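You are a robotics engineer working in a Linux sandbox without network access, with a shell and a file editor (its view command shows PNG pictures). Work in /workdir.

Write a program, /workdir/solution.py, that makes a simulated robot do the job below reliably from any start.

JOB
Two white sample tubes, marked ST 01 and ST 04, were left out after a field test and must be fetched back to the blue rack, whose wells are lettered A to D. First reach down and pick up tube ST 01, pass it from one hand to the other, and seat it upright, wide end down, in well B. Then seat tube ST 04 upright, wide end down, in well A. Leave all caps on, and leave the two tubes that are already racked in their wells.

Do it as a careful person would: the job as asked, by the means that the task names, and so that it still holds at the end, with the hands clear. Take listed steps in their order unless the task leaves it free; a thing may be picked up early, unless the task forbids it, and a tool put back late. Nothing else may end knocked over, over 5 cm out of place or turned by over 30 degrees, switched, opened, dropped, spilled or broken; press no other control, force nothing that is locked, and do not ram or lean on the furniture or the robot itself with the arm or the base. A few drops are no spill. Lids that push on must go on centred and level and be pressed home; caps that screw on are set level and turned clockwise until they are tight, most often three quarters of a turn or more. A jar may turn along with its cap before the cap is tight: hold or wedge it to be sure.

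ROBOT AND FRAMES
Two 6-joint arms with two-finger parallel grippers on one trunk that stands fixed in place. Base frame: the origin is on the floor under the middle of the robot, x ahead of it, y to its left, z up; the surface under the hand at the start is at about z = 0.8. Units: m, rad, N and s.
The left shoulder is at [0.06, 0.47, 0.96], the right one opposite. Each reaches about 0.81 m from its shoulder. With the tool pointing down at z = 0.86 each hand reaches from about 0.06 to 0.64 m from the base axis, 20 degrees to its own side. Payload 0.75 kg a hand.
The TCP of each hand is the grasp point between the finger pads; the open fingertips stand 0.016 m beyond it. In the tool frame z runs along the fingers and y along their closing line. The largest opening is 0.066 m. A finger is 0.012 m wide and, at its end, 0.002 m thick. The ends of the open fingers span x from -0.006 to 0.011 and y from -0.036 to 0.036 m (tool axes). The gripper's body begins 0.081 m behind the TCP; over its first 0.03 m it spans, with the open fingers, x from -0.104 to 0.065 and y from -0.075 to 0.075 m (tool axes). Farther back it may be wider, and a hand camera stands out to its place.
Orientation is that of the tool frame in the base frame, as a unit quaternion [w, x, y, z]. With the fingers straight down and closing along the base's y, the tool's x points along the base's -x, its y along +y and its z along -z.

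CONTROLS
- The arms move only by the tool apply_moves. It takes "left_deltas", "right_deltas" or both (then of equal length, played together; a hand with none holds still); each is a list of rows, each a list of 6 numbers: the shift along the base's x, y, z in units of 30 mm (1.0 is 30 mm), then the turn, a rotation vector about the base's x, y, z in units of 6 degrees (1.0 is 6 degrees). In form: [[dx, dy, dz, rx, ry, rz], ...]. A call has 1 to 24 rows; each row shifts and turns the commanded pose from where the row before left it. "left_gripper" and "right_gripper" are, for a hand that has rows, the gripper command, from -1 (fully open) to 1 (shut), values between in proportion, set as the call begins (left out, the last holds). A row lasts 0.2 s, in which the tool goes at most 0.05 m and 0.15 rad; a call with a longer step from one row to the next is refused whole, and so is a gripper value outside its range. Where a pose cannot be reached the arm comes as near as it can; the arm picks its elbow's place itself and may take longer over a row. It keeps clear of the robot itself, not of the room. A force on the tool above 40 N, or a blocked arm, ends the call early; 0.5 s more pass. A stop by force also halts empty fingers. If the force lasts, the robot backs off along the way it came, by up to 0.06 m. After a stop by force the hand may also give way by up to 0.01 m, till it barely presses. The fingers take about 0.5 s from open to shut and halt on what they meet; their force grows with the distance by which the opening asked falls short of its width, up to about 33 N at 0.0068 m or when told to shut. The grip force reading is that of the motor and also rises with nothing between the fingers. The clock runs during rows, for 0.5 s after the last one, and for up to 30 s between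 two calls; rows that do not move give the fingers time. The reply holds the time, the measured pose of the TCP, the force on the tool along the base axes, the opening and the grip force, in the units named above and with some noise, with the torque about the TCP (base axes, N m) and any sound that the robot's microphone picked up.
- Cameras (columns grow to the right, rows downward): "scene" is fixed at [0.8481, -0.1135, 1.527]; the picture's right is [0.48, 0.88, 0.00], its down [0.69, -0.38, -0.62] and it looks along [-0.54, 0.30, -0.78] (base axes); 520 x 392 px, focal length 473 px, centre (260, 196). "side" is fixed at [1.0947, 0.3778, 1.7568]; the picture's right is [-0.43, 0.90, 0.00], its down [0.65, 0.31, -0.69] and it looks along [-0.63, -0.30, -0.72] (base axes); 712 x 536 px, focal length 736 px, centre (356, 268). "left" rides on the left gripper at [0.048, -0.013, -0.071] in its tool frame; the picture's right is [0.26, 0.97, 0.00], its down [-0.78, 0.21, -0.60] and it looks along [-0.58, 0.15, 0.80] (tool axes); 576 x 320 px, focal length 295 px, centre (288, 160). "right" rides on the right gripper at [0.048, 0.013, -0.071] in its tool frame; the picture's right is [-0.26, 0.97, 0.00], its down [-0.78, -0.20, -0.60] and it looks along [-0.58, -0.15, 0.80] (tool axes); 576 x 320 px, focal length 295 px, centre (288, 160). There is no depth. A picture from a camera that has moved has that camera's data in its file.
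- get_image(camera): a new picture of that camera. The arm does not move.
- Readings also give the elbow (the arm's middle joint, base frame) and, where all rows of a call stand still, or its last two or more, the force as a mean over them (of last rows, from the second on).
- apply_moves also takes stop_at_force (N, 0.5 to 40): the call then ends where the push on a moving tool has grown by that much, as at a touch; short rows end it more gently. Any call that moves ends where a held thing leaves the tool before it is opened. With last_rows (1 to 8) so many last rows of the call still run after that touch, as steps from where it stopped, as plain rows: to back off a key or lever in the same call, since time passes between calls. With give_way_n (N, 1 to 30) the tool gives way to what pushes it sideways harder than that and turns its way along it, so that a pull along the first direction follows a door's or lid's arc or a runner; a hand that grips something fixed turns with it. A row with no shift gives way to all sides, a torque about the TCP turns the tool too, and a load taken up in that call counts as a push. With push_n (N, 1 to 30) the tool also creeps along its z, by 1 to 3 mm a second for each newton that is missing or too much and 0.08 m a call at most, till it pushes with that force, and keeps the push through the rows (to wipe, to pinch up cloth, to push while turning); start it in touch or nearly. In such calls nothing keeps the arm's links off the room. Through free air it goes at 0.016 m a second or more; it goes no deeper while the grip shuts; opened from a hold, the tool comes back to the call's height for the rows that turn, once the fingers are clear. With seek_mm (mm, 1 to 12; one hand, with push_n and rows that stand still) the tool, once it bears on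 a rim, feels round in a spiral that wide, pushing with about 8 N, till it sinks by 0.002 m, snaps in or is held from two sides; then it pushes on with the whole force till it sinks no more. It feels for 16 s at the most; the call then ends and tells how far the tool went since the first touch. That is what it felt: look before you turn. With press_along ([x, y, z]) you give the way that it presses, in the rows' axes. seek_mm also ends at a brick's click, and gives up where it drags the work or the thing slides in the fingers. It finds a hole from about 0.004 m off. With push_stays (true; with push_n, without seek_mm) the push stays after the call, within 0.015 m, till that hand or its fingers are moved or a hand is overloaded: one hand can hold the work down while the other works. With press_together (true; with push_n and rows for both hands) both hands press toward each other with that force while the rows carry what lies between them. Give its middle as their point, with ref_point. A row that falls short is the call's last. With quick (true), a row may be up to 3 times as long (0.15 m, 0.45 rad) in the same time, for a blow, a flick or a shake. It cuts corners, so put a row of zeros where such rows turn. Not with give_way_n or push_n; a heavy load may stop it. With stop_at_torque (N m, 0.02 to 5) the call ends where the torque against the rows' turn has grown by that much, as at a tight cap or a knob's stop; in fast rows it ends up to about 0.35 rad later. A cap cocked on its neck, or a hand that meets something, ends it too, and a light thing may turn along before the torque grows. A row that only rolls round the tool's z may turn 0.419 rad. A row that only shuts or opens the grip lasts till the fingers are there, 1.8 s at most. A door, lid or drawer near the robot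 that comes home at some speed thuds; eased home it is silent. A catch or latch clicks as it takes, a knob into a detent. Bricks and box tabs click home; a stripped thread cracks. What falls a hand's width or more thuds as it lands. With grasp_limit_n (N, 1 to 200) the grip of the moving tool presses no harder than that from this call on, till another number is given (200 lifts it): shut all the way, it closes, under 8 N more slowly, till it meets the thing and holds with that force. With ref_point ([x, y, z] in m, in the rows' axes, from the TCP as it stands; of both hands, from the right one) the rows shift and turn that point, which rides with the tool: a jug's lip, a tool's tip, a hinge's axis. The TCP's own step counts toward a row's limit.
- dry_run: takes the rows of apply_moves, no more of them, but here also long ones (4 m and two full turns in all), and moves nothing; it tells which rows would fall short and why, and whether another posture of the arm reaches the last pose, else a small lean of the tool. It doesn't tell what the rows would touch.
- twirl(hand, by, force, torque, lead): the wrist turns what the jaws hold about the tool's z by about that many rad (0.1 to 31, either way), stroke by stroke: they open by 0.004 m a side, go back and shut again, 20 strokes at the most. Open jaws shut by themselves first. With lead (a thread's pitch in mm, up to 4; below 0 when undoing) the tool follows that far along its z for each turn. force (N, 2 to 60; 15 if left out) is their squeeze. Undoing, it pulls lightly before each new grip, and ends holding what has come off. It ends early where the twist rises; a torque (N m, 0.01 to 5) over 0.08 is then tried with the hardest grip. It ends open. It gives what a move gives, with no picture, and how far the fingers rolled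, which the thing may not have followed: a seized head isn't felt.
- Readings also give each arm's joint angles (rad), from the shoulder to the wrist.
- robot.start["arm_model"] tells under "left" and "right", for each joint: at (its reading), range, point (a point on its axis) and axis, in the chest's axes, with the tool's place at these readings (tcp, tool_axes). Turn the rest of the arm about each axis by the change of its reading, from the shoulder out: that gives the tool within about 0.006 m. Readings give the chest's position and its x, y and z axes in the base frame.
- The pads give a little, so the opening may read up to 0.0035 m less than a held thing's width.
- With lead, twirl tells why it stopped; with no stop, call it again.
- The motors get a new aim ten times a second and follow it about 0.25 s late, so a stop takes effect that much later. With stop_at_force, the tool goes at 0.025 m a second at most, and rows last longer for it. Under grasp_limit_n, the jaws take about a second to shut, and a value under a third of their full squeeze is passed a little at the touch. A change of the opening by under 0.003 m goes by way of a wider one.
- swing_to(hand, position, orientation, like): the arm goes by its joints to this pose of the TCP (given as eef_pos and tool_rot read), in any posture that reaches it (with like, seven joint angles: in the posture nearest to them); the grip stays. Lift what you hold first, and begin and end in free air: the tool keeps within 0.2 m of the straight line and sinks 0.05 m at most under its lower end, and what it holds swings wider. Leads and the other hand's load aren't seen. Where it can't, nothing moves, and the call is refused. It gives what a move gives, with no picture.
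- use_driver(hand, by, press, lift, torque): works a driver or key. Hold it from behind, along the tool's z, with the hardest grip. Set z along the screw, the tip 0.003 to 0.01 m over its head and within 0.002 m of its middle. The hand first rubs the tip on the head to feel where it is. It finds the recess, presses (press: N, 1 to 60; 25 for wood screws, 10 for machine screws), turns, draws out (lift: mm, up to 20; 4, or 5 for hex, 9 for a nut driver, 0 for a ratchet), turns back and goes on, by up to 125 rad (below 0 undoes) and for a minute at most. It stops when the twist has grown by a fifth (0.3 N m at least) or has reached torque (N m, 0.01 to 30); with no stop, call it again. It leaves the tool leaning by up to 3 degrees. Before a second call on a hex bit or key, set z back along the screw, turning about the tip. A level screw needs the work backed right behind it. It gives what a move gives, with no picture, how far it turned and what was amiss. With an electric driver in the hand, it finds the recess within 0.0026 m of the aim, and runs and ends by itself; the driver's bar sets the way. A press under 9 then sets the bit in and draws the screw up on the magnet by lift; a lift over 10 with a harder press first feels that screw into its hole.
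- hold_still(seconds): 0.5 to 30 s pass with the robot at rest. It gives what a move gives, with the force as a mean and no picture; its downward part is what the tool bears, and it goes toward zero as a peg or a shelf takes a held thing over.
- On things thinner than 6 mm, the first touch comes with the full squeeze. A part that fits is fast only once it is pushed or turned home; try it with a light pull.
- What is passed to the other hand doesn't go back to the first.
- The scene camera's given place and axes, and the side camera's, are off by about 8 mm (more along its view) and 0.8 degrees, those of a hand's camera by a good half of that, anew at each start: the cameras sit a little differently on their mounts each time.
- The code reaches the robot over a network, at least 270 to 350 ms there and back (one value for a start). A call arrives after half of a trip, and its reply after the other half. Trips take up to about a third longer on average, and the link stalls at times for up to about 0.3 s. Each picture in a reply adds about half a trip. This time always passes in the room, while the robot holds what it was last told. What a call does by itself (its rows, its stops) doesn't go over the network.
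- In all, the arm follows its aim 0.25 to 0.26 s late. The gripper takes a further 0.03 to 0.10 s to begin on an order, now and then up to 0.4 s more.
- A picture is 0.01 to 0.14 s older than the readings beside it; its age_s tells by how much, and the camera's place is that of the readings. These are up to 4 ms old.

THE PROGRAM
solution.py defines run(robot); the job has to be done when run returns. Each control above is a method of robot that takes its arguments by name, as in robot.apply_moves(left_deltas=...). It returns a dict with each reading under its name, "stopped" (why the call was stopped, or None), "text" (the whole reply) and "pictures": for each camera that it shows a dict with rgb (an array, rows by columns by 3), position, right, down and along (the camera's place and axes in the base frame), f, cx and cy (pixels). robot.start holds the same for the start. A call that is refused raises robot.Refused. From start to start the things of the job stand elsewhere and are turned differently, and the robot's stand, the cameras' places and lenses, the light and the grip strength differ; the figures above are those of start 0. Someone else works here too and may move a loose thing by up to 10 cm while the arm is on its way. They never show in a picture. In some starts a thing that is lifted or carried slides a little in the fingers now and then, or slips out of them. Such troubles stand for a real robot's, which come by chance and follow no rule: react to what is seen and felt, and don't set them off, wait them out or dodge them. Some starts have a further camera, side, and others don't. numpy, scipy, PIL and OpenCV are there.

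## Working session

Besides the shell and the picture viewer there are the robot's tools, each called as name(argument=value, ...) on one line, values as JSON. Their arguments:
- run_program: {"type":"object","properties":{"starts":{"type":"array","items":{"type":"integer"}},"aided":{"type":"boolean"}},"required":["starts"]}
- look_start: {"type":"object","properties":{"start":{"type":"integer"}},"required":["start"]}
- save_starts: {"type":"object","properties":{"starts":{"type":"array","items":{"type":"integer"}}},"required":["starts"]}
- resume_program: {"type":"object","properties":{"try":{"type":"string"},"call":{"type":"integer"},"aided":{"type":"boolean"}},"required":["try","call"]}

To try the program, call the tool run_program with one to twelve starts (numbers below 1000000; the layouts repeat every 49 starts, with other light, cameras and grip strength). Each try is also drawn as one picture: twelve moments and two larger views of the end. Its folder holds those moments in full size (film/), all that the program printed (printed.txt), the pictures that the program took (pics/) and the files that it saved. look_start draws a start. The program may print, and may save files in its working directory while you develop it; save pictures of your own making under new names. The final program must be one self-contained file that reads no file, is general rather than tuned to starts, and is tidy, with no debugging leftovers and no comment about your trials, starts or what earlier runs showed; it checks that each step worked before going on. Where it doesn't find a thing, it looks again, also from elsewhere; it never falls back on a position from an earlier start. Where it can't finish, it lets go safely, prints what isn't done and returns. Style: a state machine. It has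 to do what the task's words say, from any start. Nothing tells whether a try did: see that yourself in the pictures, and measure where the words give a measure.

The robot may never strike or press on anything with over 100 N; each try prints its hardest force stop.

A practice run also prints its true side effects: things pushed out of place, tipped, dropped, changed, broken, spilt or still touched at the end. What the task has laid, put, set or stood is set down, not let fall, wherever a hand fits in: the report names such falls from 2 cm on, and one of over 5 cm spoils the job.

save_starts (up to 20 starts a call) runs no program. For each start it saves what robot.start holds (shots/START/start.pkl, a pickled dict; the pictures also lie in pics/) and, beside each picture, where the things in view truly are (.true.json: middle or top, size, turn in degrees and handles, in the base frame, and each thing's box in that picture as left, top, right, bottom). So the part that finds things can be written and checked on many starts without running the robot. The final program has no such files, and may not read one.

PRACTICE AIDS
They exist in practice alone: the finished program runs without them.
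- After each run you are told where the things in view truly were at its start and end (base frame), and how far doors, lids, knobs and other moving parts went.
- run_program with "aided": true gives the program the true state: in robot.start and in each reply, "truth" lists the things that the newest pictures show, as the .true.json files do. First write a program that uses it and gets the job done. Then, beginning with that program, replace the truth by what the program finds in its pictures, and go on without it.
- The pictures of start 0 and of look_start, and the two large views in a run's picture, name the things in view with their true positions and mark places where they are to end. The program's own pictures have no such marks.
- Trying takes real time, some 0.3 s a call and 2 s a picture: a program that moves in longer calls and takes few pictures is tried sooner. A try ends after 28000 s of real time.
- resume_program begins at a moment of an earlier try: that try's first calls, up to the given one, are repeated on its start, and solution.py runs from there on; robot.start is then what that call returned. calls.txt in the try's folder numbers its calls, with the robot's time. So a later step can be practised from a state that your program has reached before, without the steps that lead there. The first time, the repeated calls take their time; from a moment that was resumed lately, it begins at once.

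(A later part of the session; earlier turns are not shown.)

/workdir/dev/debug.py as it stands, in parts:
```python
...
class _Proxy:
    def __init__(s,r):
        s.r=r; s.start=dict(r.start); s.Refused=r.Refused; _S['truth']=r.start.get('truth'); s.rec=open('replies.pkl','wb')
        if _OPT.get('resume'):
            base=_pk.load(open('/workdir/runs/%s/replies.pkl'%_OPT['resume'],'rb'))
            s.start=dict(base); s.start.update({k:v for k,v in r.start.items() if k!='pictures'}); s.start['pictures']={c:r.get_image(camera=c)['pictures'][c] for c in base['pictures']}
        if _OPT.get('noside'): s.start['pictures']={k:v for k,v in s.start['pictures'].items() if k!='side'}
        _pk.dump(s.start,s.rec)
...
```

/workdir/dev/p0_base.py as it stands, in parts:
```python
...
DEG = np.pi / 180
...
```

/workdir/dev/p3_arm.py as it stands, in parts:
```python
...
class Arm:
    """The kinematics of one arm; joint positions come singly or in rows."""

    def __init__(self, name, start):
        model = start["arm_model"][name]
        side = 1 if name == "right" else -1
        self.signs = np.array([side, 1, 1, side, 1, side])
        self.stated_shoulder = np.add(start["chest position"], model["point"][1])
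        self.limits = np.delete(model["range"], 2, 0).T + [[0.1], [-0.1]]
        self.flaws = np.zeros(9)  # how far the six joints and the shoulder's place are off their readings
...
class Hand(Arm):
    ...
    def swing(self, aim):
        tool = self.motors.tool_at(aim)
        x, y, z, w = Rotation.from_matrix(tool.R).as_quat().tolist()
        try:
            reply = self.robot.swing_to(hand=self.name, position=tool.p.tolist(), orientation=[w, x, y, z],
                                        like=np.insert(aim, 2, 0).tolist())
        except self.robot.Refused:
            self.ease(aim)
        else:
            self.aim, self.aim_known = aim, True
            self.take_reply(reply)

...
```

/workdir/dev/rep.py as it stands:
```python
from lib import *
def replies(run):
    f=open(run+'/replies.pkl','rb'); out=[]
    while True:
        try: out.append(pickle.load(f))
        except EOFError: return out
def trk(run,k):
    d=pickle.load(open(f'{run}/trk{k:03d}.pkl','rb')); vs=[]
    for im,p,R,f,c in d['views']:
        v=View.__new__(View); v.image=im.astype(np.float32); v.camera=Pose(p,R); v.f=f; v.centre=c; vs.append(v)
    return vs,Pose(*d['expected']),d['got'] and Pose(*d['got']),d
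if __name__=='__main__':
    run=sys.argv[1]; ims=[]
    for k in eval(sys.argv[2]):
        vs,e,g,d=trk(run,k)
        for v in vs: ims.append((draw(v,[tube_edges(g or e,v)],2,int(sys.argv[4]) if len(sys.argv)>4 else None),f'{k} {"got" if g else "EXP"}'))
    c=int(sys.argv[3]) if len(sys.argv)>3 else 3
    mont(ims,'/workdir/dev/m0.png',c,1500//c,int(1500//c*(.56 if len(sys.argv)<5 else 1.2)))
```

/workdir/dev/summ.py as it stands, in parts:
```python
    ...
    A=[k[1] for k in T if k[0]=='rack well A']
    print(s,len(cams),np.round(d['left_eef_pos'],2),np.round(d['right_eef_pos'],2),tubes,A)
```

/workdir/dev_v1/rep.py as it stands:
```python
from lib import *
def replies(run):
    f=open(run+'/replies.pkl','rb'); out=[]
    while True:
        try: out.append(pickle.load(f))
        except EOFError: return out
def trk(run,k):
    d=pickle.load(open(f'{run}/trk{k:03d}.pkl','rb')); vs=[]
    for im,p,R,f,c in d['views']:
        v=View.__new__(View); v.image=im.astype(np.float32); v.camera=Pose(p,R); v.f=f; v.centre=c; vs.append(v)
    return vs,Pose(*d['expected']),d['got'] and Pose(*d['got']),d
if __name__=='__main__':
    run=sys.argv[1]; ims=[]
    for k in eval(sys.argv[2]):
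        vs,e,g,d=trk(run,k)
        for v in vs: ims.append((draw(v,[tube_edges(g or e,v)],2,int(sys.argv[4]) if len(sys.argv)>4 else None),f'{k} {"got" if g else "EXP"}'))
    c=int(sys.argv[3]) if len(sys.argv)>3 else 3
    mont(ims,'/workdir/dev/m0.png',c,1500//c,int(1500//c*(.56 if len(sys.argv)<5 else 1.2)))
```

```bash
cd /workdir; sed -n '/TEST DROP/,/89.2 #63/p' runs/038_start733001/log.txt | grep -v "rack F\|stays\|label" | cut -c1-170; cd dev; python - <<'E'
from rep import *
rs=replies('../runs/038_start733001')
for n in range(44,61):
    name,kw,r=rs[n]
    if name!='get_image': print(n,name,{k:(len(v) if 'deltas' in k else np.round(np.array(v)/DEG) if k=='like' else v) for k,v in kw.items() if k not in('position','orientation')},np.round(np.delete(r['right_joint angles'],2)/DEG),r['right_eef_pos'],r['stopped'])
E
```

```text
  50.2 #42 TEST DROP
  53.2 #43 TEXT heard: thud, thud
  55.3 #44   route right 2 cpu 0.0 q [19.5, 11.4, 103.7, 65.3, 76.0, -110.7] p [ 0.378 -0.171  1.021]
  58.9 #45 !! SETBACK the tube has left the left hand
  58.9 #45 == DRAW_BACK right ST 01
  58.9 #45   glided left lead [0.0, -0.6, -0.0, 1.1, -0.4, -1.0] miss [0.0, 0.0, 0.0] [0.0, 0.0, 0.0]
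  60.7 #46   glided right lead [-2.3, -21.1, 1.8, -33.9, -3.3, 57.5] miss [0.0, 0.0, 5.4] [0.0, 0.0, 0.0]
  60.7 #46 == SURVEY right ST 01
  60.7 #47   truth new [([0.309, 0.024, 0.816], 93)]
  60.7 #48   route left 2 cpu 0.0 q [15.1, -27.5, 107.8, -1.0, 70.4, -1.8] p [0.355 0.392 1.131]
  71.4 #53   arrived left miss [-0.5, 1.6, -2.3] dq [-0.2, 0.1, 0.1, -0.1, 0.4, 0.2]
  71.4 #53   route right 2 cpu 0.0 q [14.9, -27.5, 108.1, 0.1, 69.4, -0.1] p [ 0.36 -0.39  1.13]
  72.6 #54 !! SETBACK the right arm did not arrive
  72.6 #54 == DRAW_BACK right ST 01
  72.6 #54   glided left lead [-0.1, -1.2, 0.1, -0.1, -0.0, 0.2] miss [0.0, 0.0, 0.0] [0.0, 0.0, 0.0]
  72.6 #54   glided right lead [-2.3, -21.2, 2.1, -33.9, -3.3, 57.6] miss [0.0, 0.0, 4.3] [0.0, 0.0, 0.0]
  72.6 #54 == SURVEY right ST 01
  72.6 #56   route right 2 cpu 0.0 q [14.9, -27.5, 108.1, 0.1, 69.4, -0.1] p [ 0.36 -0.39  1.13]
  79.0 #57 !! SETBACK the right arm did not arrive
  79.0 #57 == DRAW_BACK right ST 01
  79.0 #57   glided left lead [-0.1, -1.1, -0.1, -0.1, -0.0, 0.2] miss [0.0, 0.0, 0.0] [0.0, 0.0, 0.0]
  79.0 #57   glided right lead [-2.4, -21.2, 2.1, -33.9, -3.3, 57.6] miss [0.0, 0.0, 4.7] [0.0, 0.0, 0.0]
  79.0 #57 == SURVEY right ST 01
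  79.0 #59   route right 2 cpu 0.0 q [14.9, -27.5, 108.1, 0.1, 69.4, -0.1] p [ 0.36 -0.39  1.13]
  84.0 #60 !! SETBACK the right arm did not arrive
  84.0 #60 == DRAW_BACK right ST 01
  84.0 #60   glided left lead [-0.1, -1.0, -0.2, -0.1, -0.2, 0.2] miss [0.0, 0.0, 0.0] [0.0, 0.0, 0.0]
  84.0 #60   glided right lead [-2.4, -21.2, 2.1, -33.9, -3.3, 57.6] miss [0.0, 0.0, 4.6] [0.0, 0.0, 0.0]
  84.0 #60 == SURVEY right ST 01
  84.0 #62   route right 2 cpu 0.0 q [14.9, -27.5, 108.1, 0.1, 69.4, -0.1] p [ 0.36 -0.39  1.13]
  89.2 #63 !! SETBACK the right arm did not arrive
44 apply_moves {'left_deltas': 5, 'left_gripper': 1.0} [ 15. -28. 108.   0.  70.  -0.] [0.3571, -0.3907, 1.131] None
45 apply_moves {'right_deltas': 13} [ 17.  -8. 106.  34.  73. -58.] [0.3633, -0.2654, 1.0556] None
46 apply_moves {'left_deltas': 3, 'left_gripper': -1.0} [ 17.  -8. 106.  34.  73. -58.] [0.3635, -0.2649, 1.0559] None
49 swing_to {'hand': 'left', 'like': array([53., 11.,  0., 85., -3., 24., -0.])} [ 17.  -8. 106.  34.  73. -58.] [0.364, -0.2645, 1.0566] None
50 swing_to {'hand': 'left', 'like': array([44.,  1.,  0., 91., -2., 35., -1.])} [ 17.  -8. 106.  34.  73. -58.] [0.3641, -0.2645, 1.0567] None
51 swing_to {'hand': 'left', 'like': array([34., -9.,  0., 96., -2., 47., -1.])} [ 17.  -8. 106.  34.  73. -58.] [0.3642, -0.2644, 1.0568] None
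52 swing_to {'hand': 'left', 'like': array([ 25., -19.,   0., 102.,  -1.,  59.,  -1.])} [ 17.  -8. 106.  34.  73. -58.] [0.3642, -0.2643, 1.0568] None
53 swing_to {'hand': 'left', 'like': array([ 15., -29.,   0., 108.,  -1.,  70.,  -2.])} [ 17.  -8. 106.  34.  73. -58.] [0.3642, -0.2642, 1.0568] None
54 apply_moves {'right_deltas': 2} [ 17.  -8. 106.  34.  73. -58.] [0.3643, -0.2642, 1.0568] None
57 apply_moves {'right_deltas': 2} [ 17.  -8. 106.  34.  73. -58.] [0.3644, -0.2637, 1.0563] None
60 apply_moves {'right_deltas': 2} [ 17.  -8. 106.  34.  73. -58.] [0.3644, -0.2636, 1.0561] None
```

```bash
cd /workdir; sed -n '/60.3 #46 TEST DROP/,/136.4 #85/p' runs/038_start612345/log.txt | grep -v "rack F\|stays\|label\|truth new" | cut -c1-170
```

```text
  60.3 #46 TEST DROP
  66.0 #48   route right 2 cpu 0.0 q [30.1, 19.1, 92.1, 68.8, 83.7, -110.0] p [ 0.338 -0.095  1.041]
  73.6 #50   arrived right miss [1.2, 3.2, 3.6] dq [0.1, 0.4, -1.0, 0.5, 0.4, -0.1]
  73.6 #50 == GRASP right ST 01
  73.6 #51   track 13 r None
  73.6 #51   track 14 r ('like 0.57 14/21', [-0.9, 83.3, -14.3], [-1.6, 6.8, -0.4])
  73.6 #51 !! SETBACK what is seen does not square with the right arm's readings
  73.6 #51 == DRAW_BACK right ST 01
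  76.4 #52   glided right lead [0.0, -2.3, -0.8, 0.2, 0.3, 0.3] miss [1.9, -1.5, -0.6] [-0.3, -0.1, -0.2]
  81.2 #53   glided left lead [0.3, -2.4, -0.7, -1.3, -0.3, 1.3] miss [1.9, -0.8, 5.5] [-0.5, -0.4, 2.7]
  81.2 #53 == SURVEY right ST 01
  81.2 #55   stock [ 0.53  -0.069  0.8  ] [('ST 01', [0.292, -0.025, 1.044], [0.01, -0.0, 1.0]), ('ST 04', [0.416, 0.088, 0.8], [0.0, 0.0, 1.0])] [([0.421, 0.092, 0.895],
  81.2 #55 == CHOOSE right ST 01
  81.2 #55 == PRESENT right ST 01
  81.2 #55   route right 2 cpu 0.0 q [14.9, -27.5, 108.1, 0.1, 69.4, -0.1] p [ 0.36 -0.39  1.13]
  92.8 #57   arrived right miss [1.8, 0.0, 0.1] dq [0.1, 0.2, -0.0, -0.2, -0.2, 0.6]
  92.8 #57   route left 2 cpu 0.0 q [58.5, 20.0, 112.3, -36.2, -23.7, 29.2] p [ 0.301 -0.042  0.945]
  94.8 #59   arrived left miss [1.2, -0.3, 0.4] dq [-0.3, 0.1, 0.1, 2.3, -0.7, -2.4]
  96.8 #61   arrived left miss [0.9, -0.1, -0.1] dq [-0.3, 0.1, 0.3, -0.0, -1.0, 0.1]
  98.7 #63 !! SETBACK the left arm did not arrive
  98.7 #63 == DRAW_BACK right ST 01
  98.7 #63   glided right lead [0.1, -1.1, -0.2, -0.1, -0.2, 0.5] miss [0.0, 0.0, 0.0] [0.0, 0.0, 0.0]
 105.3 #65   glided left lead [-0.1, -2.5, -0.6, 1.4, 0.3, -1.3] miss [0.5, -0.2, 0.7] [-0.3, 0.0, 0.7]
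 105.3 #65 == SURVEY right ST 01
 105.3 #67   stock [ 0.53  -0.069  0.8  ] [('ST 01', [0.308, -0.047, 1.048], [-0.04, 0.06, 1.0]), ('ST 04', [0.416, 0.088, 0.8], [0.0, 0.0, 1.0])] [([0.421, 0.092, 0.895]
 105.3 #67 == CHOOSE right ST 01
 105.3 #67 == PRESENT right ST 01
 105.3 #67   route left 2 cpu 0.0 q [62.2, 0.6, 122.3, 1.5, -10.5, -0.1] p [0.285 0.019 1.021]
 113.4 #69   arrived left miss [-0.6, -0.3, 0.3] dq [0.2, -0.2, 0.1, 1.8, -0.0, -1.6]
 113.4 #71   track 15 FF None
 113.4 #71   track 16 FF ('like 0.74 59/73', [1.8, 4.7, -78.9], [-1.2, -3.3, -0.1])
 113.4 #71   error left [-8.3, -8.1, 1.9] [1.4, -3.5, -1.8] misfit [0.0, -0.8, -0.1]
 113.4 #71   grip left h 179.3 off [4.6, 0.0] pitch 19.7 roll 0.0 0.0175
 113.4 #71 == REACH right ST 01
 113.4 #71 !! SETBACK there is no room for the hand
 113.4 #71 == DRAW_BACK right ST 01
 113.4 #71   glided right lead [0.1, -0.9, -0.3, -0.1, -0.1, 0.4] miss [0.0, 0.0, 0.0] [0.0, 0.0, 0.0]
 120.7 #72   glided left lead [-0.1, -1.6, -0.8, 0.0, -0.1, -0.1] miss [6.9, -0.6, 1.8] [-0.1, -0.4, 1.1]
 120.7 #72 == SURVEY right ST 01
 120.7 #74   stock [ 0.53  -0.069  0.8  ] [('ST 01', [0.28, 0.036, 1.047], [-0.02, -0.06, 1.0]), ('ST 04', [0.416, 0.088, 0.8], [0.0, 0.0, 1.0])] [([0.421, 0.092, 0.895],
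 120.7 #74 == CHOOSE right ST 01
 120.7 #74 == PRESENT right ST 01
 120.7 #74   route left 3 cpu 0.1 q [41.6, -2.4, 123.7, -83.6, -43.1, 65.8] p [0.286 0.074 1.04 ]
 126.9 #75   arrived left miss [0.9, -0.7, -0.6] dq [-0.1, 0.2, 0.1, -2.6, -0.6, 2.4]
 129.1 #77   arrived left miss [0.6, -0.8, -1.0] dq [-0.2, 0.2, 0.1, 1.1, -0.6, -1.5]
 131.1 #79   arrived left miss [0.6, -0.1, -1.3] dq [-0.4, 0.3, 0.0, -0.2, -1.0, 0.3]
 134.1 #81   arrived left miss [0.3, -0.3, -1.1] dq [-0.1, 0.2, 0.1, 0.4, -0.3, -0.2]
 136.4 #83   arrived left miss [1.0, 0.1, 0.7] dq [-0.2, 0.2, -0.1, 0.3, -0.4, 0.1]
 136.4 #85   track 17 FF ('like 0.44 49/50', [2.2, -1.5, 3.0], [-0.1, 0.1, -0.0])
```

```bash
cd /workdir/dev; ls; wc -l p*.py; cat build.sh; cat p3_arm.py
```

```text
__pycache__
ba.py
bench.pkl
bench.py
build.sh
debug.py
dig.py
ed.py
errs.pkl
f0.txt
f0_old.txt
f1.txt
f1_old.txt
fake.py
fake_all.txt
fake_all2.txt
fallen.pkl
fits.pkl
kin.py
lib.py
m0.png
m1.png
mkbench.py
mont.py
old
p0_base.py
p1_vision.py
p2_label.py
p3_arm.py
p4_plan.py
p5_world.py
p6_job.py
rep.py
replay.py
summ.py
t1.py
t10.py
t11.py
t12.py
t13.py
t14.py
t2.py
t20.py
t21.py
t22.py
t23.py
t24.py
t25.py
t26.py
t27.py
t28.py
t29.py
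t3.py
t30.py
t31.py
t32.py
t33.py
t34.py
t35.py
t36.py
t37.py
t38.py
t39.py
t4.py
t40.py
t41.py
t42.py
t43.py
t44.out
t44.py
t45.py
t46.py
t47.py
t48.py
t49.py
t5.py
t50.py
t51.py
t52.py
t6.py
t7.py
t8.py
t9.py
   157 p0_base.py
   534 p1_vision.py
    56 p2_label.py
   355 p3_arm.py
   143 p4_plan.py
   427 p5_world.py
   368 p6_job.py
  2040 total
#!/bin/bash
# build.sh [dev [opts]] : writes solution.py
cd /workdir
python - "$@" <<'PY'
import glob,sys
parts=[open(f).read().strip('\n') for f in sorted(glob.glob('dev/p[0-9]_*.py'))]
s='\n\n\n'.join(parts)+'\n'
if len(sys.argv)>1: s+='_OPT=dict(%s)\n'%(sys.argv[2] if len(sys.argv)>2 else '')+open('dev/debug.py').read()
open('solution.py','w').write(s)
PY
python -m py_compile solution.py && wc -l solution.py

# ------------------------------------------------------------------------- arms

UPPER_ARM, CROOK = np.hypot(0.3, 0.06), np.arctan2(0.06, 0.3)
FOREARM, HAND_LENGTH = 0.3, 0.1997
LEVEL_TOOL = about(1, np.pi / 2)  # fingers along the base's x, camera underneath
JOINT_WEIGHTS = np.array([0.5, 0.45, 0.35, 0.12, 0.2, 0.08])
SHOULDER = np.eye(6)[1]
LEAD_LIMITS = np.array([[-0.7, -3.8, -1.8, -3, -3, -3], [0.7, 0.5, 1.2, 3, 3, 3]]) * DEG  # of aim over reading
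FLAW_DOUBT = np.diag(np.r_[np.array([1.0, 0.4, 0.5, 2.1, 1.9, 2.0]) * DEG, 0.009, 0.009, 0.006] ** 2)
EASY_STRETCH = 0.555  # from shoulder to wrist; in a straighter arm, friction reads as a great force on the tool
MOST_ERROR = 0.085, 16 * DEG  # of the tool's readings, as the fixed cameras' frame has it
FULL_OPENING, NARROW_OPENING, HOLDING_OPENING, LEAST_HOLD = 0.066, 0.046, 0.014, 0.007
FINGER_SPHERES = np.array([
    (0.004, 0.001, 0.011, 0.005), (0.003, 0.003, 0.001, 0.008), (-0.003, 0.006, -0.013, 0.008),
    (0.010, 0.006, -0.013, 0.008), (-0.005, 0.008, -0.028, 0.011), (0.012, 0.008, -0.028, 0.011),
    (-0.009, 0.012, -0.046, 0.014), (0.015, 0.012, -0.046, 0.014), (0.003, 0.014, -0.068, 0.022)])
PALM_SPHERES = np.vstack(
    [rod((x, -0.06, -0.098), (x, 0.06, -0.098), 0.021, 6) for x in (-0.008, 0.02, 0.048)]
    + [rod((-0.083, 0, -0.105), (-0.035, 0, -0.105), 0.031, 3), rod((0, 0, -0.13), (0, 0, -0.2), 0.042, 3)])


class Arm:
    """The kinematics of one arm; joint positions come singly or in rows."""

    def __init__(self, name, start):
        model = start["arm_model"][name]
        side = 1 if name == "right" else -1
        self.signs = np.array([side, 1, 1, side, 1, side])
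        self.stated_shoulder = np.add(start["chest position"], model["point"][1])
        self.limits = np.delete(model["range"], 2, 0).T + [[0.1], [-0.1]]
        self.flaws = np.zeros(9)  # how far the six joints and the shoulder's place are off their readings

    @property
    def shoulder(self):
        return self.stated_shoulder + self.flaws[6:]

    def links(self, joints):
        """The elbow's place and the tool's pose."""
        waist, shoulder, elbow, twist, bend, roll = ((joints + self.flaws[:6]) * self.signs).T
        plane = about(2, waist)
        corner = self.shoulder + UPPER_ARM * (plane @ about(1, shoulder + CROOK))[..., 2]
        forearm = plane @ about(1, shoulder + elbow - np.pi / 2)
        axes = forearm @ about(0, twist) @ about(1, bend) @ about(0, roll) @ LEVEL_TOOL
        return corner, Pose(corner + FOREARM * forearm[..., 0] + HAND_LENGTH * axes[..., 2], axes)

    def tool_at(self, joints):
        return self.links(joints)[1]

    def stretch(self, tools):
        return length(tools.at(-HAND_LENGTH) - self.shoulder)

    def overstretch(self, tools):
        return np.maximum(self.stretch(tools) - EASY_STRETCH, 0)

    def span(self, a, b):
        """How far the tool goes and turns at most on the way between two joint positions."""
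        tools = self.tool_at(np.linspace(a, b, 11))
        return 10 * length(tools[:-1].step_to(tools[1:]).reshape(-1, 2, 3)).max(0)

    def solve(self, tools, near=np.zeros(6)):
        """Joint positions for a row of tool poses, the wrist nearest to near; NaN where out of reach."""
        wrist, stretch = tools.at(-HAND_LENGTH) - self.shoulder, self.stretch(tools)
        reachable = (stretch > 0.15) & (stretch < UPPER_ARM + FOREARM - 0.004)
        stretch = np.where(reachable, stretch, FOREARM)
        waist, rise = np.arctan2(wrist[:, 1], wrist[:, 0]), np.arctan2(wrist[:, 2], length(wrist[:, :2]))
        spread = UPPER_ARM ** 2 - FOREARM ** 2
        shoulder = np.pi / 2 - rise - np.arccos((stretch ** 2 + spread) / (2 * UPPER_ARM * stretch)) - CROOK
        slope = np.arccos((stretch ** 2 - spread) / (2 * FOREARM * stretch)) - rise
        rest = transposed(about(2, waist) @ about(1, slope)) @ tools.R @ LEVEL_TOOL.T
        options = self.signs * np.array([np.column_stack([
            waist, shoulder, slope + np.pi / 2 - shoulder, np.arctan2(s * rest[:, 1, 0], -s * rest[:, 2, 0]),
            s * np.arccos(np.clip(rest[:, 0, 0], -1, 1)), np.arctan2(s * rest[:, 0, 1], s * rest[:, 0, 2])])
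            for s in (1, -1)]) - self.flaws[:6]
        allowed = reachable & ((options > self.limits[0]) & (options < self.limits[1])).all(2)
        best = np.where(allowed, np.abs(options - near)[..., 3:] @ [1, 0, 0.5], np.inf).argmin(0)
        return np.where(allowed.any(0)[:, None], options[best, np.arange(len(best))], np.nan)

    def refine(self, joints, goal, free_axis):
        """Joint positions near these that give the tool this pose. Where a straight wrist
        would have to spin round for it, the turn about the free axis is let go."""
        weights = np.eye(6)
        weights[3:, 3:] = 0.15 * (np.eye(3) - 0.9 * np.outer(free_axis, free_axis))
        start, damping = joints, 0.003 ** 2
        for _ in range(4):
            tool = self.tool_at(joints)
            slopes = weights @ tool.step_to(self.tool_at(joints + 1e-5 * np.eye(6))).T / 1e-5
            step = np.linalg.solve(slopes.T @ slopes + damping * np.eye(6),
                                   slopes.T @ weights @ tool.step_to(goal) + damping * (start - joints))
            joints = np.clip(joints + step * min(1, 0.4 / (np.abs(step).max() + 1e-9)), *self.limits)
        return joints

    def straight_path(self, joints, step, free_axis, pace):
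        """Joint positions that take the tool through this shift and turn, about a pace apart."""
        start, path = self.tool_at(joints), [joints]
        count = int(max(length(step[:3]) / pace, length(step[3:]) / 0.05)) + 1
        for part in np.arange(1, count + 1) / count:
            path.append(self.refine(path[-1], start.nudged(part * step, start.p), free_axis))


class Hand(Arm):
    """An arm as it truly is, with its gripper and camera: what is known of it, and how to move it."""

    def __init__(self, robot, name):
        super().__init__(name, robot.start)
        self.robot, self.name, self.other = robot, name, None
        self.motors = Arm(name, robot.start)  # the arm as its motors tell it
        self.doubt = FLAW_DOUBT
        self.misfit = Pose()  # what the flaws leave unexplained in the present posture
        self.load = None      # the pose of a held tube in the tool frame
        self.shunned = np.zeros((0, 6))
        self.asked_opening = FULL_OPENING
        self.update(robot.start)
        self.aim, self.aim_known = self.joints, False  # the joint positions that are commanded
        self.mount = self.stated_mount = self.read.inverse() @ View(robot.start["pictures"][name]).camera
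        self.mount_support = 0
        self.open_view = self.view(robot.start["pictures"][name])

    def update(self, reply):
        w, x, y, z = reply[self.name + "_tool_rot"]
        self.read = Pose(reply[self.name + "_eef_pos"], Rotation.from_quat([x, y, z, w]).as_matrix())
        self.joints = np.delete(reply[self.name + "_joint angles"], 2)
        self.opening = reply[self.name + "_width"]

    @property
    def tool(self):
        return self.read @ self.motors.tool_at(self.joints).inverse() @ self.tool_at(self.joints) @ self.misfit

    @property
    def held(self):
        return self.tool @ self.load

    def correct(self, seen, known, marks):
        """Learns the arm's flaws from a thing that its camera shows in one pose and that is known
        to be in another; marks are points of the thing."""
        in_tool, self.misfit = self.tool.inverse() @ seen, Pose()
        local = in_tool.point(marks)
        moves = self.tool_at(self.joints + 1e-5 * np.eye(6)).point(local) - self.tool_at(self.joints).point(local)
        slopes = np.hstack([moves.reshape(6, -1).T / 1e-5, np.tile(np.eye(3), (len(marks), 1))])
        gain = np.linalg.solve(slopes @ self.doubt @ slopes.T + 0.003 ** 2 * np.eye(marks.size), slopes @ self.doubt).T
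        self.flaws = self.flaws + gain @ (known.point(marks) - self.tool.point(local)).ravel()
        self.doubt = self.doubt - gain @ slopes @ self.doubt + 0.01 * FLAW_DOUBT
        self.misfit = self.tool.inverse() @ lining_up(self.tool @ in_tool, known) @ self.tool
        if (length(self.read.step_to(self.tool).reshape(2, 3)) > MOST_ERROR).any():
            self.flaws, self.misfit = np.zeros(9), Pose()
            raise Setback(f"what is seen does not square with the {self.name} arm's readings")

    def note_load(self, seen):
        """Learns from where the held tube is seen: how it has slid or turned in the fingers, if
        that is marked, and for the rest the arm's flaws."""
        in_tool = self.tool.inverse() @ seen
        axis = unit(in_tool.axis * [1, 0, 1])
        before, now = self.load.inverse().p[2], in_tool.inverse().p[2]
        if abs(now - before) > 0.015 or angle_between(axis, self.load.axis) > 7 * DEG:
            self.load = Pose(self.load.at(before) - now * axis, swing(self.load.axis, axis) @ self.load.R)
        self.correct(self.held, seen, TUBE_MARKS)

    def shun(self, joints):
        """Notes that something did not work in these joint positions."""
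        self.shunned = np.vstack([self.shunned, np.nan_to_num(joints)])

    def dislike(self, joints):
        """For rows of joint positions: a cost for being like those that are shunned."""
        return 1.5 * np.exp(-(cdist(joints * JOINT_WEIGHTS, self.shunned * JOINT_WEIGHTS) / 0.08) ** 2).sum(1)

    def view(self, picture):
        """A picture of the hand's camera, placed by where it shows the fingers, and these masked."""
        view = View(picture, self)
        self.read = view.camera @ self.stated_mount.inverse()
        if self.mount_support < 0.85 and self.opening > FULL_OPENING - 0.003:
            fit = fit_fingers(view, self.read, self.opening)
            if fit.support > max(self.mount_support, 0.5):
                self.mount, self.mount_support = fit.pose.inverse() @ view.camera, fit.support
        view.camera = self.tool @ self.mount
        for side in (-1, 1):
            view.hide(self.tool.point(finger_corners(side, self.opening)), 3)
        return view

    # The room that the arm takes up.

    def spheres(self, joints, opening=None, loaded=True):
        finger = FINGER_SPHERES + [0, (opening or self.opening) / 2, 0, 0]
        parts = [finger, finger * [1, -1, 1, 1], PALM_SPHERES]
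        if self.load and loaded:
            parts.append(placed(self.load, TUBE_SPHERES))
        elbow, tool = self.links(joints)
        forearm = rod(tool.at(-HAND_LENGTH), elbow, 0.04, 8)[..., 1:, :]
        return np.concatenate([placed(tool, np.vstack(parts)), forearm], -2)

    def upper_arm(self):
        """Spheres that cover the upper arm and the elbow, as they stand now."""
        crook, elbow = self.links(self.joints - np.outer([CROOK, 0], SHOULDER))[0]
        return np.vstack([rod(self.shoulder, crook, 0.035, 10), rod(crook, elbow, 0.055, 2)])

    def lowest(self, joints):
        """How high above the table the hand, or its tube, is at its lowest in these joint positions."""
        spheres = self.spheres(joints)
        return (spheres[..., 2] - spheres[..., 3]).min() - TABLE_Z

    def gaps(self, joints, obstacles, opening=None, loaded=True):
        """For rows of joint positions: the gap to each of the obstacles."""
        spheres = self.spheres(joints, opening, loaded)
        gaps = cdist(spheres.reshape(-1, 4)[:, :3], obstacles[:, :3]).reshape(*spheres.shape[:2], -1)
        return (gaps - spheres[..., 3:]).min(1) - obstacles[:, 3]

    def clearance(self, joints, obstacles):
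        return self.gaps(joints, obstacles).min(1)

    def route(self, goal, obstacles):
        """Corners of a path in joint space from here to the goal that keeps clear, or None."""
        ends = np.array([self.joints, goal])
        tools, end_gaps = self.tool_at(ends), self.clearance(ends, obstacles)
        if end_gaps[1] < 0:
            return None

        def is_clear(a, b, margin):
            path = np.linspace(a, b, int(np.abs(b - a) @ JOINT_WEIGHTS / 0.025) + 3)
            needed = end_gaps - 0.003 + 0.25 * cdist(self.tool_at(path).p, tools.p)
            return (self.clearance(path, obstacles) > np.minimum(needed.min(1), margin)).all()

        def ways_out(i, margin):
            count = 60
            shifts = (np.outer(RANDOM.uniform(0, 0.25, count), UP) + RANDOM.normal(size=(count, 3)) * [0.04, 0.04, 0]
                      - np.outer(RANDOM.uniform(0, 0.1, count), tools[i].axis))
            stops = tools[i].shifted(shifts)
            corners = self.solve(stops[self.overstretch(stops) < self.overstretch(tools[i]) + 0.012], ends[i])
            return np.array([ends[i]] + [c for c in corners if np.isfinite(c[0]) and is_clear(ends[i], c, margin)])

        for margin in (0.05, 0.035, 0.02):
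            if is_clear(*ends, margin):
                return ends
            firsts, lasts = ways_out(0, margin), ways_out(1, margin)
            firsts_w, lasts_w, ends_w = (joints * JOINT_WEIGHTS for joints in (firsts, lasts, ends))
            lengths = cdist(firsts_w, ends_w[:1]) + cdist(firsts_w, lasts_w) + cdist(ends_w[1:], lasts_w)
            order = np.argsort(lengths, axis=None)
            for i, j in zip(*np.unravel_index(np.r_[order[:60], order[60::8]], lengths.shape)):
                if is_clear(firsts[i], lasts[j], margin):
                    return np.array([ends[0], firsts[i], lasts[j], goal])[[True, i > 0, j > 0, True]]
        return None

    # Moving.

    def take_reply(self, reply):
        """Takes in the readings after a move; tells whether the move was followed to its end."""
        for hand in (self, self.other):
            hand.update(reply)
        followed = not reply["stopped"] and "out of reach" not in reply["text"]
        if not followed:
            self.aim, self.aim_known = self.joints, False
        for hand in (self, self.other):
            if hand.load and hand.opening < LEAST_HOLD:
                hand.load = None
                raise Setback(f"the tube has left the {hand.name} hand")
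        if reply["stopped"]:
            raise Setback(f"the {self.name} arm was stopped: {reply['stopped']}")
        return followed

    def command(self, rows, **options):
        deltas = {self.name + "_deltas": np.round(rows, 4).tolist()}
        return self.take_reply(self.robot.apply_moves(**deltas, **options))

    def play(self, aims):
        """Aims at these joint positions in turn, and comes to rest."""
        tools = self.motors.tool_at(np.vstack([self.aim, aims, aims[-1]]))
        steps = tools[:-1].step_to(tools[1:]) / np.repeat([0.03, 6 * DEG], 3)
        counts = (length(steps.reshape(-1, 2, 3)).max(1) / 1.35).astype(int) + 1
        rows = np.repeat(steps / counts[:, None], counts, 0)
        if all(self.command(part) for part in np.array_split(rows, -(-len(rows) // 24))):
            self.aim = aims[-1]

    def shoulder_lead(self, joints, change):
        """By how much the shoulder's aim must lead for it to turn this way against its friction."""
        reach = length((self.tool_at(joints).p - self.shoulder)[:2])
        return -0.35 * DEG if change > 0 else -4.4 * DEG * reach

    def travel(self, goal):
        """Goes evenly to these joint positions: by rows where the wrist stays bent, else by swings."""
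        aim = goal + SHOULDER * self.shoulder_lead(goal, goal[1] - self.joints[1])
        self.misfit = Pose()
        if self.aim_known and min(self.aim[4] * np.sign(aim[4]), abs(aim[4])) > 20 * DEG:
            self.ease(aim)
        else:
            for joints in np.linspace(self.aim, aim, int(self.span(self.aim, aim)[0] / 0.15) + 2)[1:]:
                self.swing(joints)
        if length(self.tool.p - self.tool_at(goal).p) > 0.035:
            raise Setback(f"the {self.name} arm did not arrive")

    def ease(self, aim):
        shift, angle = self.span(self.aim, aim)
        count = max(shift / (0.018 if self.load else 0.028), angle / 0.1, np.abs(aim - self.aim).max() / 0.12)
        evenly = np.linspace(0, 1, int(1.2 * count) + 2)[1:]
        self.play(self.aim + np.outer(0.7 * evenly + 0.15 * (1 - np.cos(np.pi * evenly)), aim - self.aim))

    def swing(self, aim):
        tool = self.motors.tool_at(aim)
        x, y, z, w = Rotation.from_matrix(tool.R).as_quat().tolist()
        try:
            reply = self.robot.swing_to(hand=self.name, position=tool.p.tolist(), orientation=[w, x, y, z],
                                        like=np.insert(aim, 2, 0).tolist())
        except self.robot.Refused:
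            self.ease(aim)
        else:
            self.aim, self.aim_known = aim, True
            self.take_reply(reply)

    def glide(self, goal, free_axis=UP, pace=0.01, across=0.004, along=0.004, deeper=0, attempts=6):
        """Goes straight to a tool pose, till the tool, or the foot of its tube, is within these
        misses across and along the free axis, or so much deeper. It never pushes hard."""
        marks = np.array([self.load.p, self.load.at(0.08)] if self.load else [(0, 0, 0), (0.08, 0, 0)])
        for attempt in range(attempts):
            step = self.tool.step_to(goal)
            misses = goal.point(marks) - self.tool.point(marks)
            level = -along < step[:3] @ free_axis < along + deeper
            if level and (length(np.cross(misses, free_axis)) < [across, across + 0.0012]).all():
                return
            if attempt:
                step[3:] -= (step[3:] @ free_axis) * free_axis
                step[:3] -= level * (step[:3] @ free_axis) * free_axis
            path = self.straight_path(self.joints, step, free_axis, pace)
            lead, change = self.aim - self.joints, path[-1, 1] - path[0, 1]
            if abs(change) > 0.2 * DEG:
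                wanted = self.shoulder_lead(path[0], change)
                lead[1] = max(lead[1], wanted) if change > 0 else min(lead[1], wanted)
            self.play(path + np.clip(lead, *LEAD_LIMITS * (1 if self.aim_known else 2)))
        if length(self.tool.p - goal.p) > 0.015:
            raise Setback(f"the {self.name} hand did not get to its place")

    def touch_down(self):
        """Sinks step by step until the held tube bears on something."""
        for _ in range(40):
            before = self.tool
            self.glide(before.shifted(-0.008 * UP), pace=0.004, along=0.003, attempts=2)
            if before.p[2] - self.tool.p[2] < 0.004:
                return

    def relax(self):
        """Aims at where the arm is, so that it does not spring away when it lets go."""
        lead = (self.shoulder_lead(self.joints, 1) + self.shoulder_lead(self.joints, -1)) / 2
        self.play((self.joints + SHOULDER * lead)[None])

    def open(self, opening=FULL_OPENING):
        self.load = None
        if opening != self.asked_opening:
            self.asked_opening = opening
            self.command(np.zeros((3, 6)), **{self.name + "_gripper": 1 - 2 * opening / FULL_OPENING})

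    def close(self):
        """Shuts the fingers. Tells whether they have met something as thick as a tube, and opens them again if not."""
        before, self.asked_opening = self.asked_opening, 0
        self.command(np.zeros((5, 6)), **{self.name + "_gripper": 1.0})
        if LEAST_HOLD < self.opening < 0.032:
            return True
        self.open(before)
        return False
```

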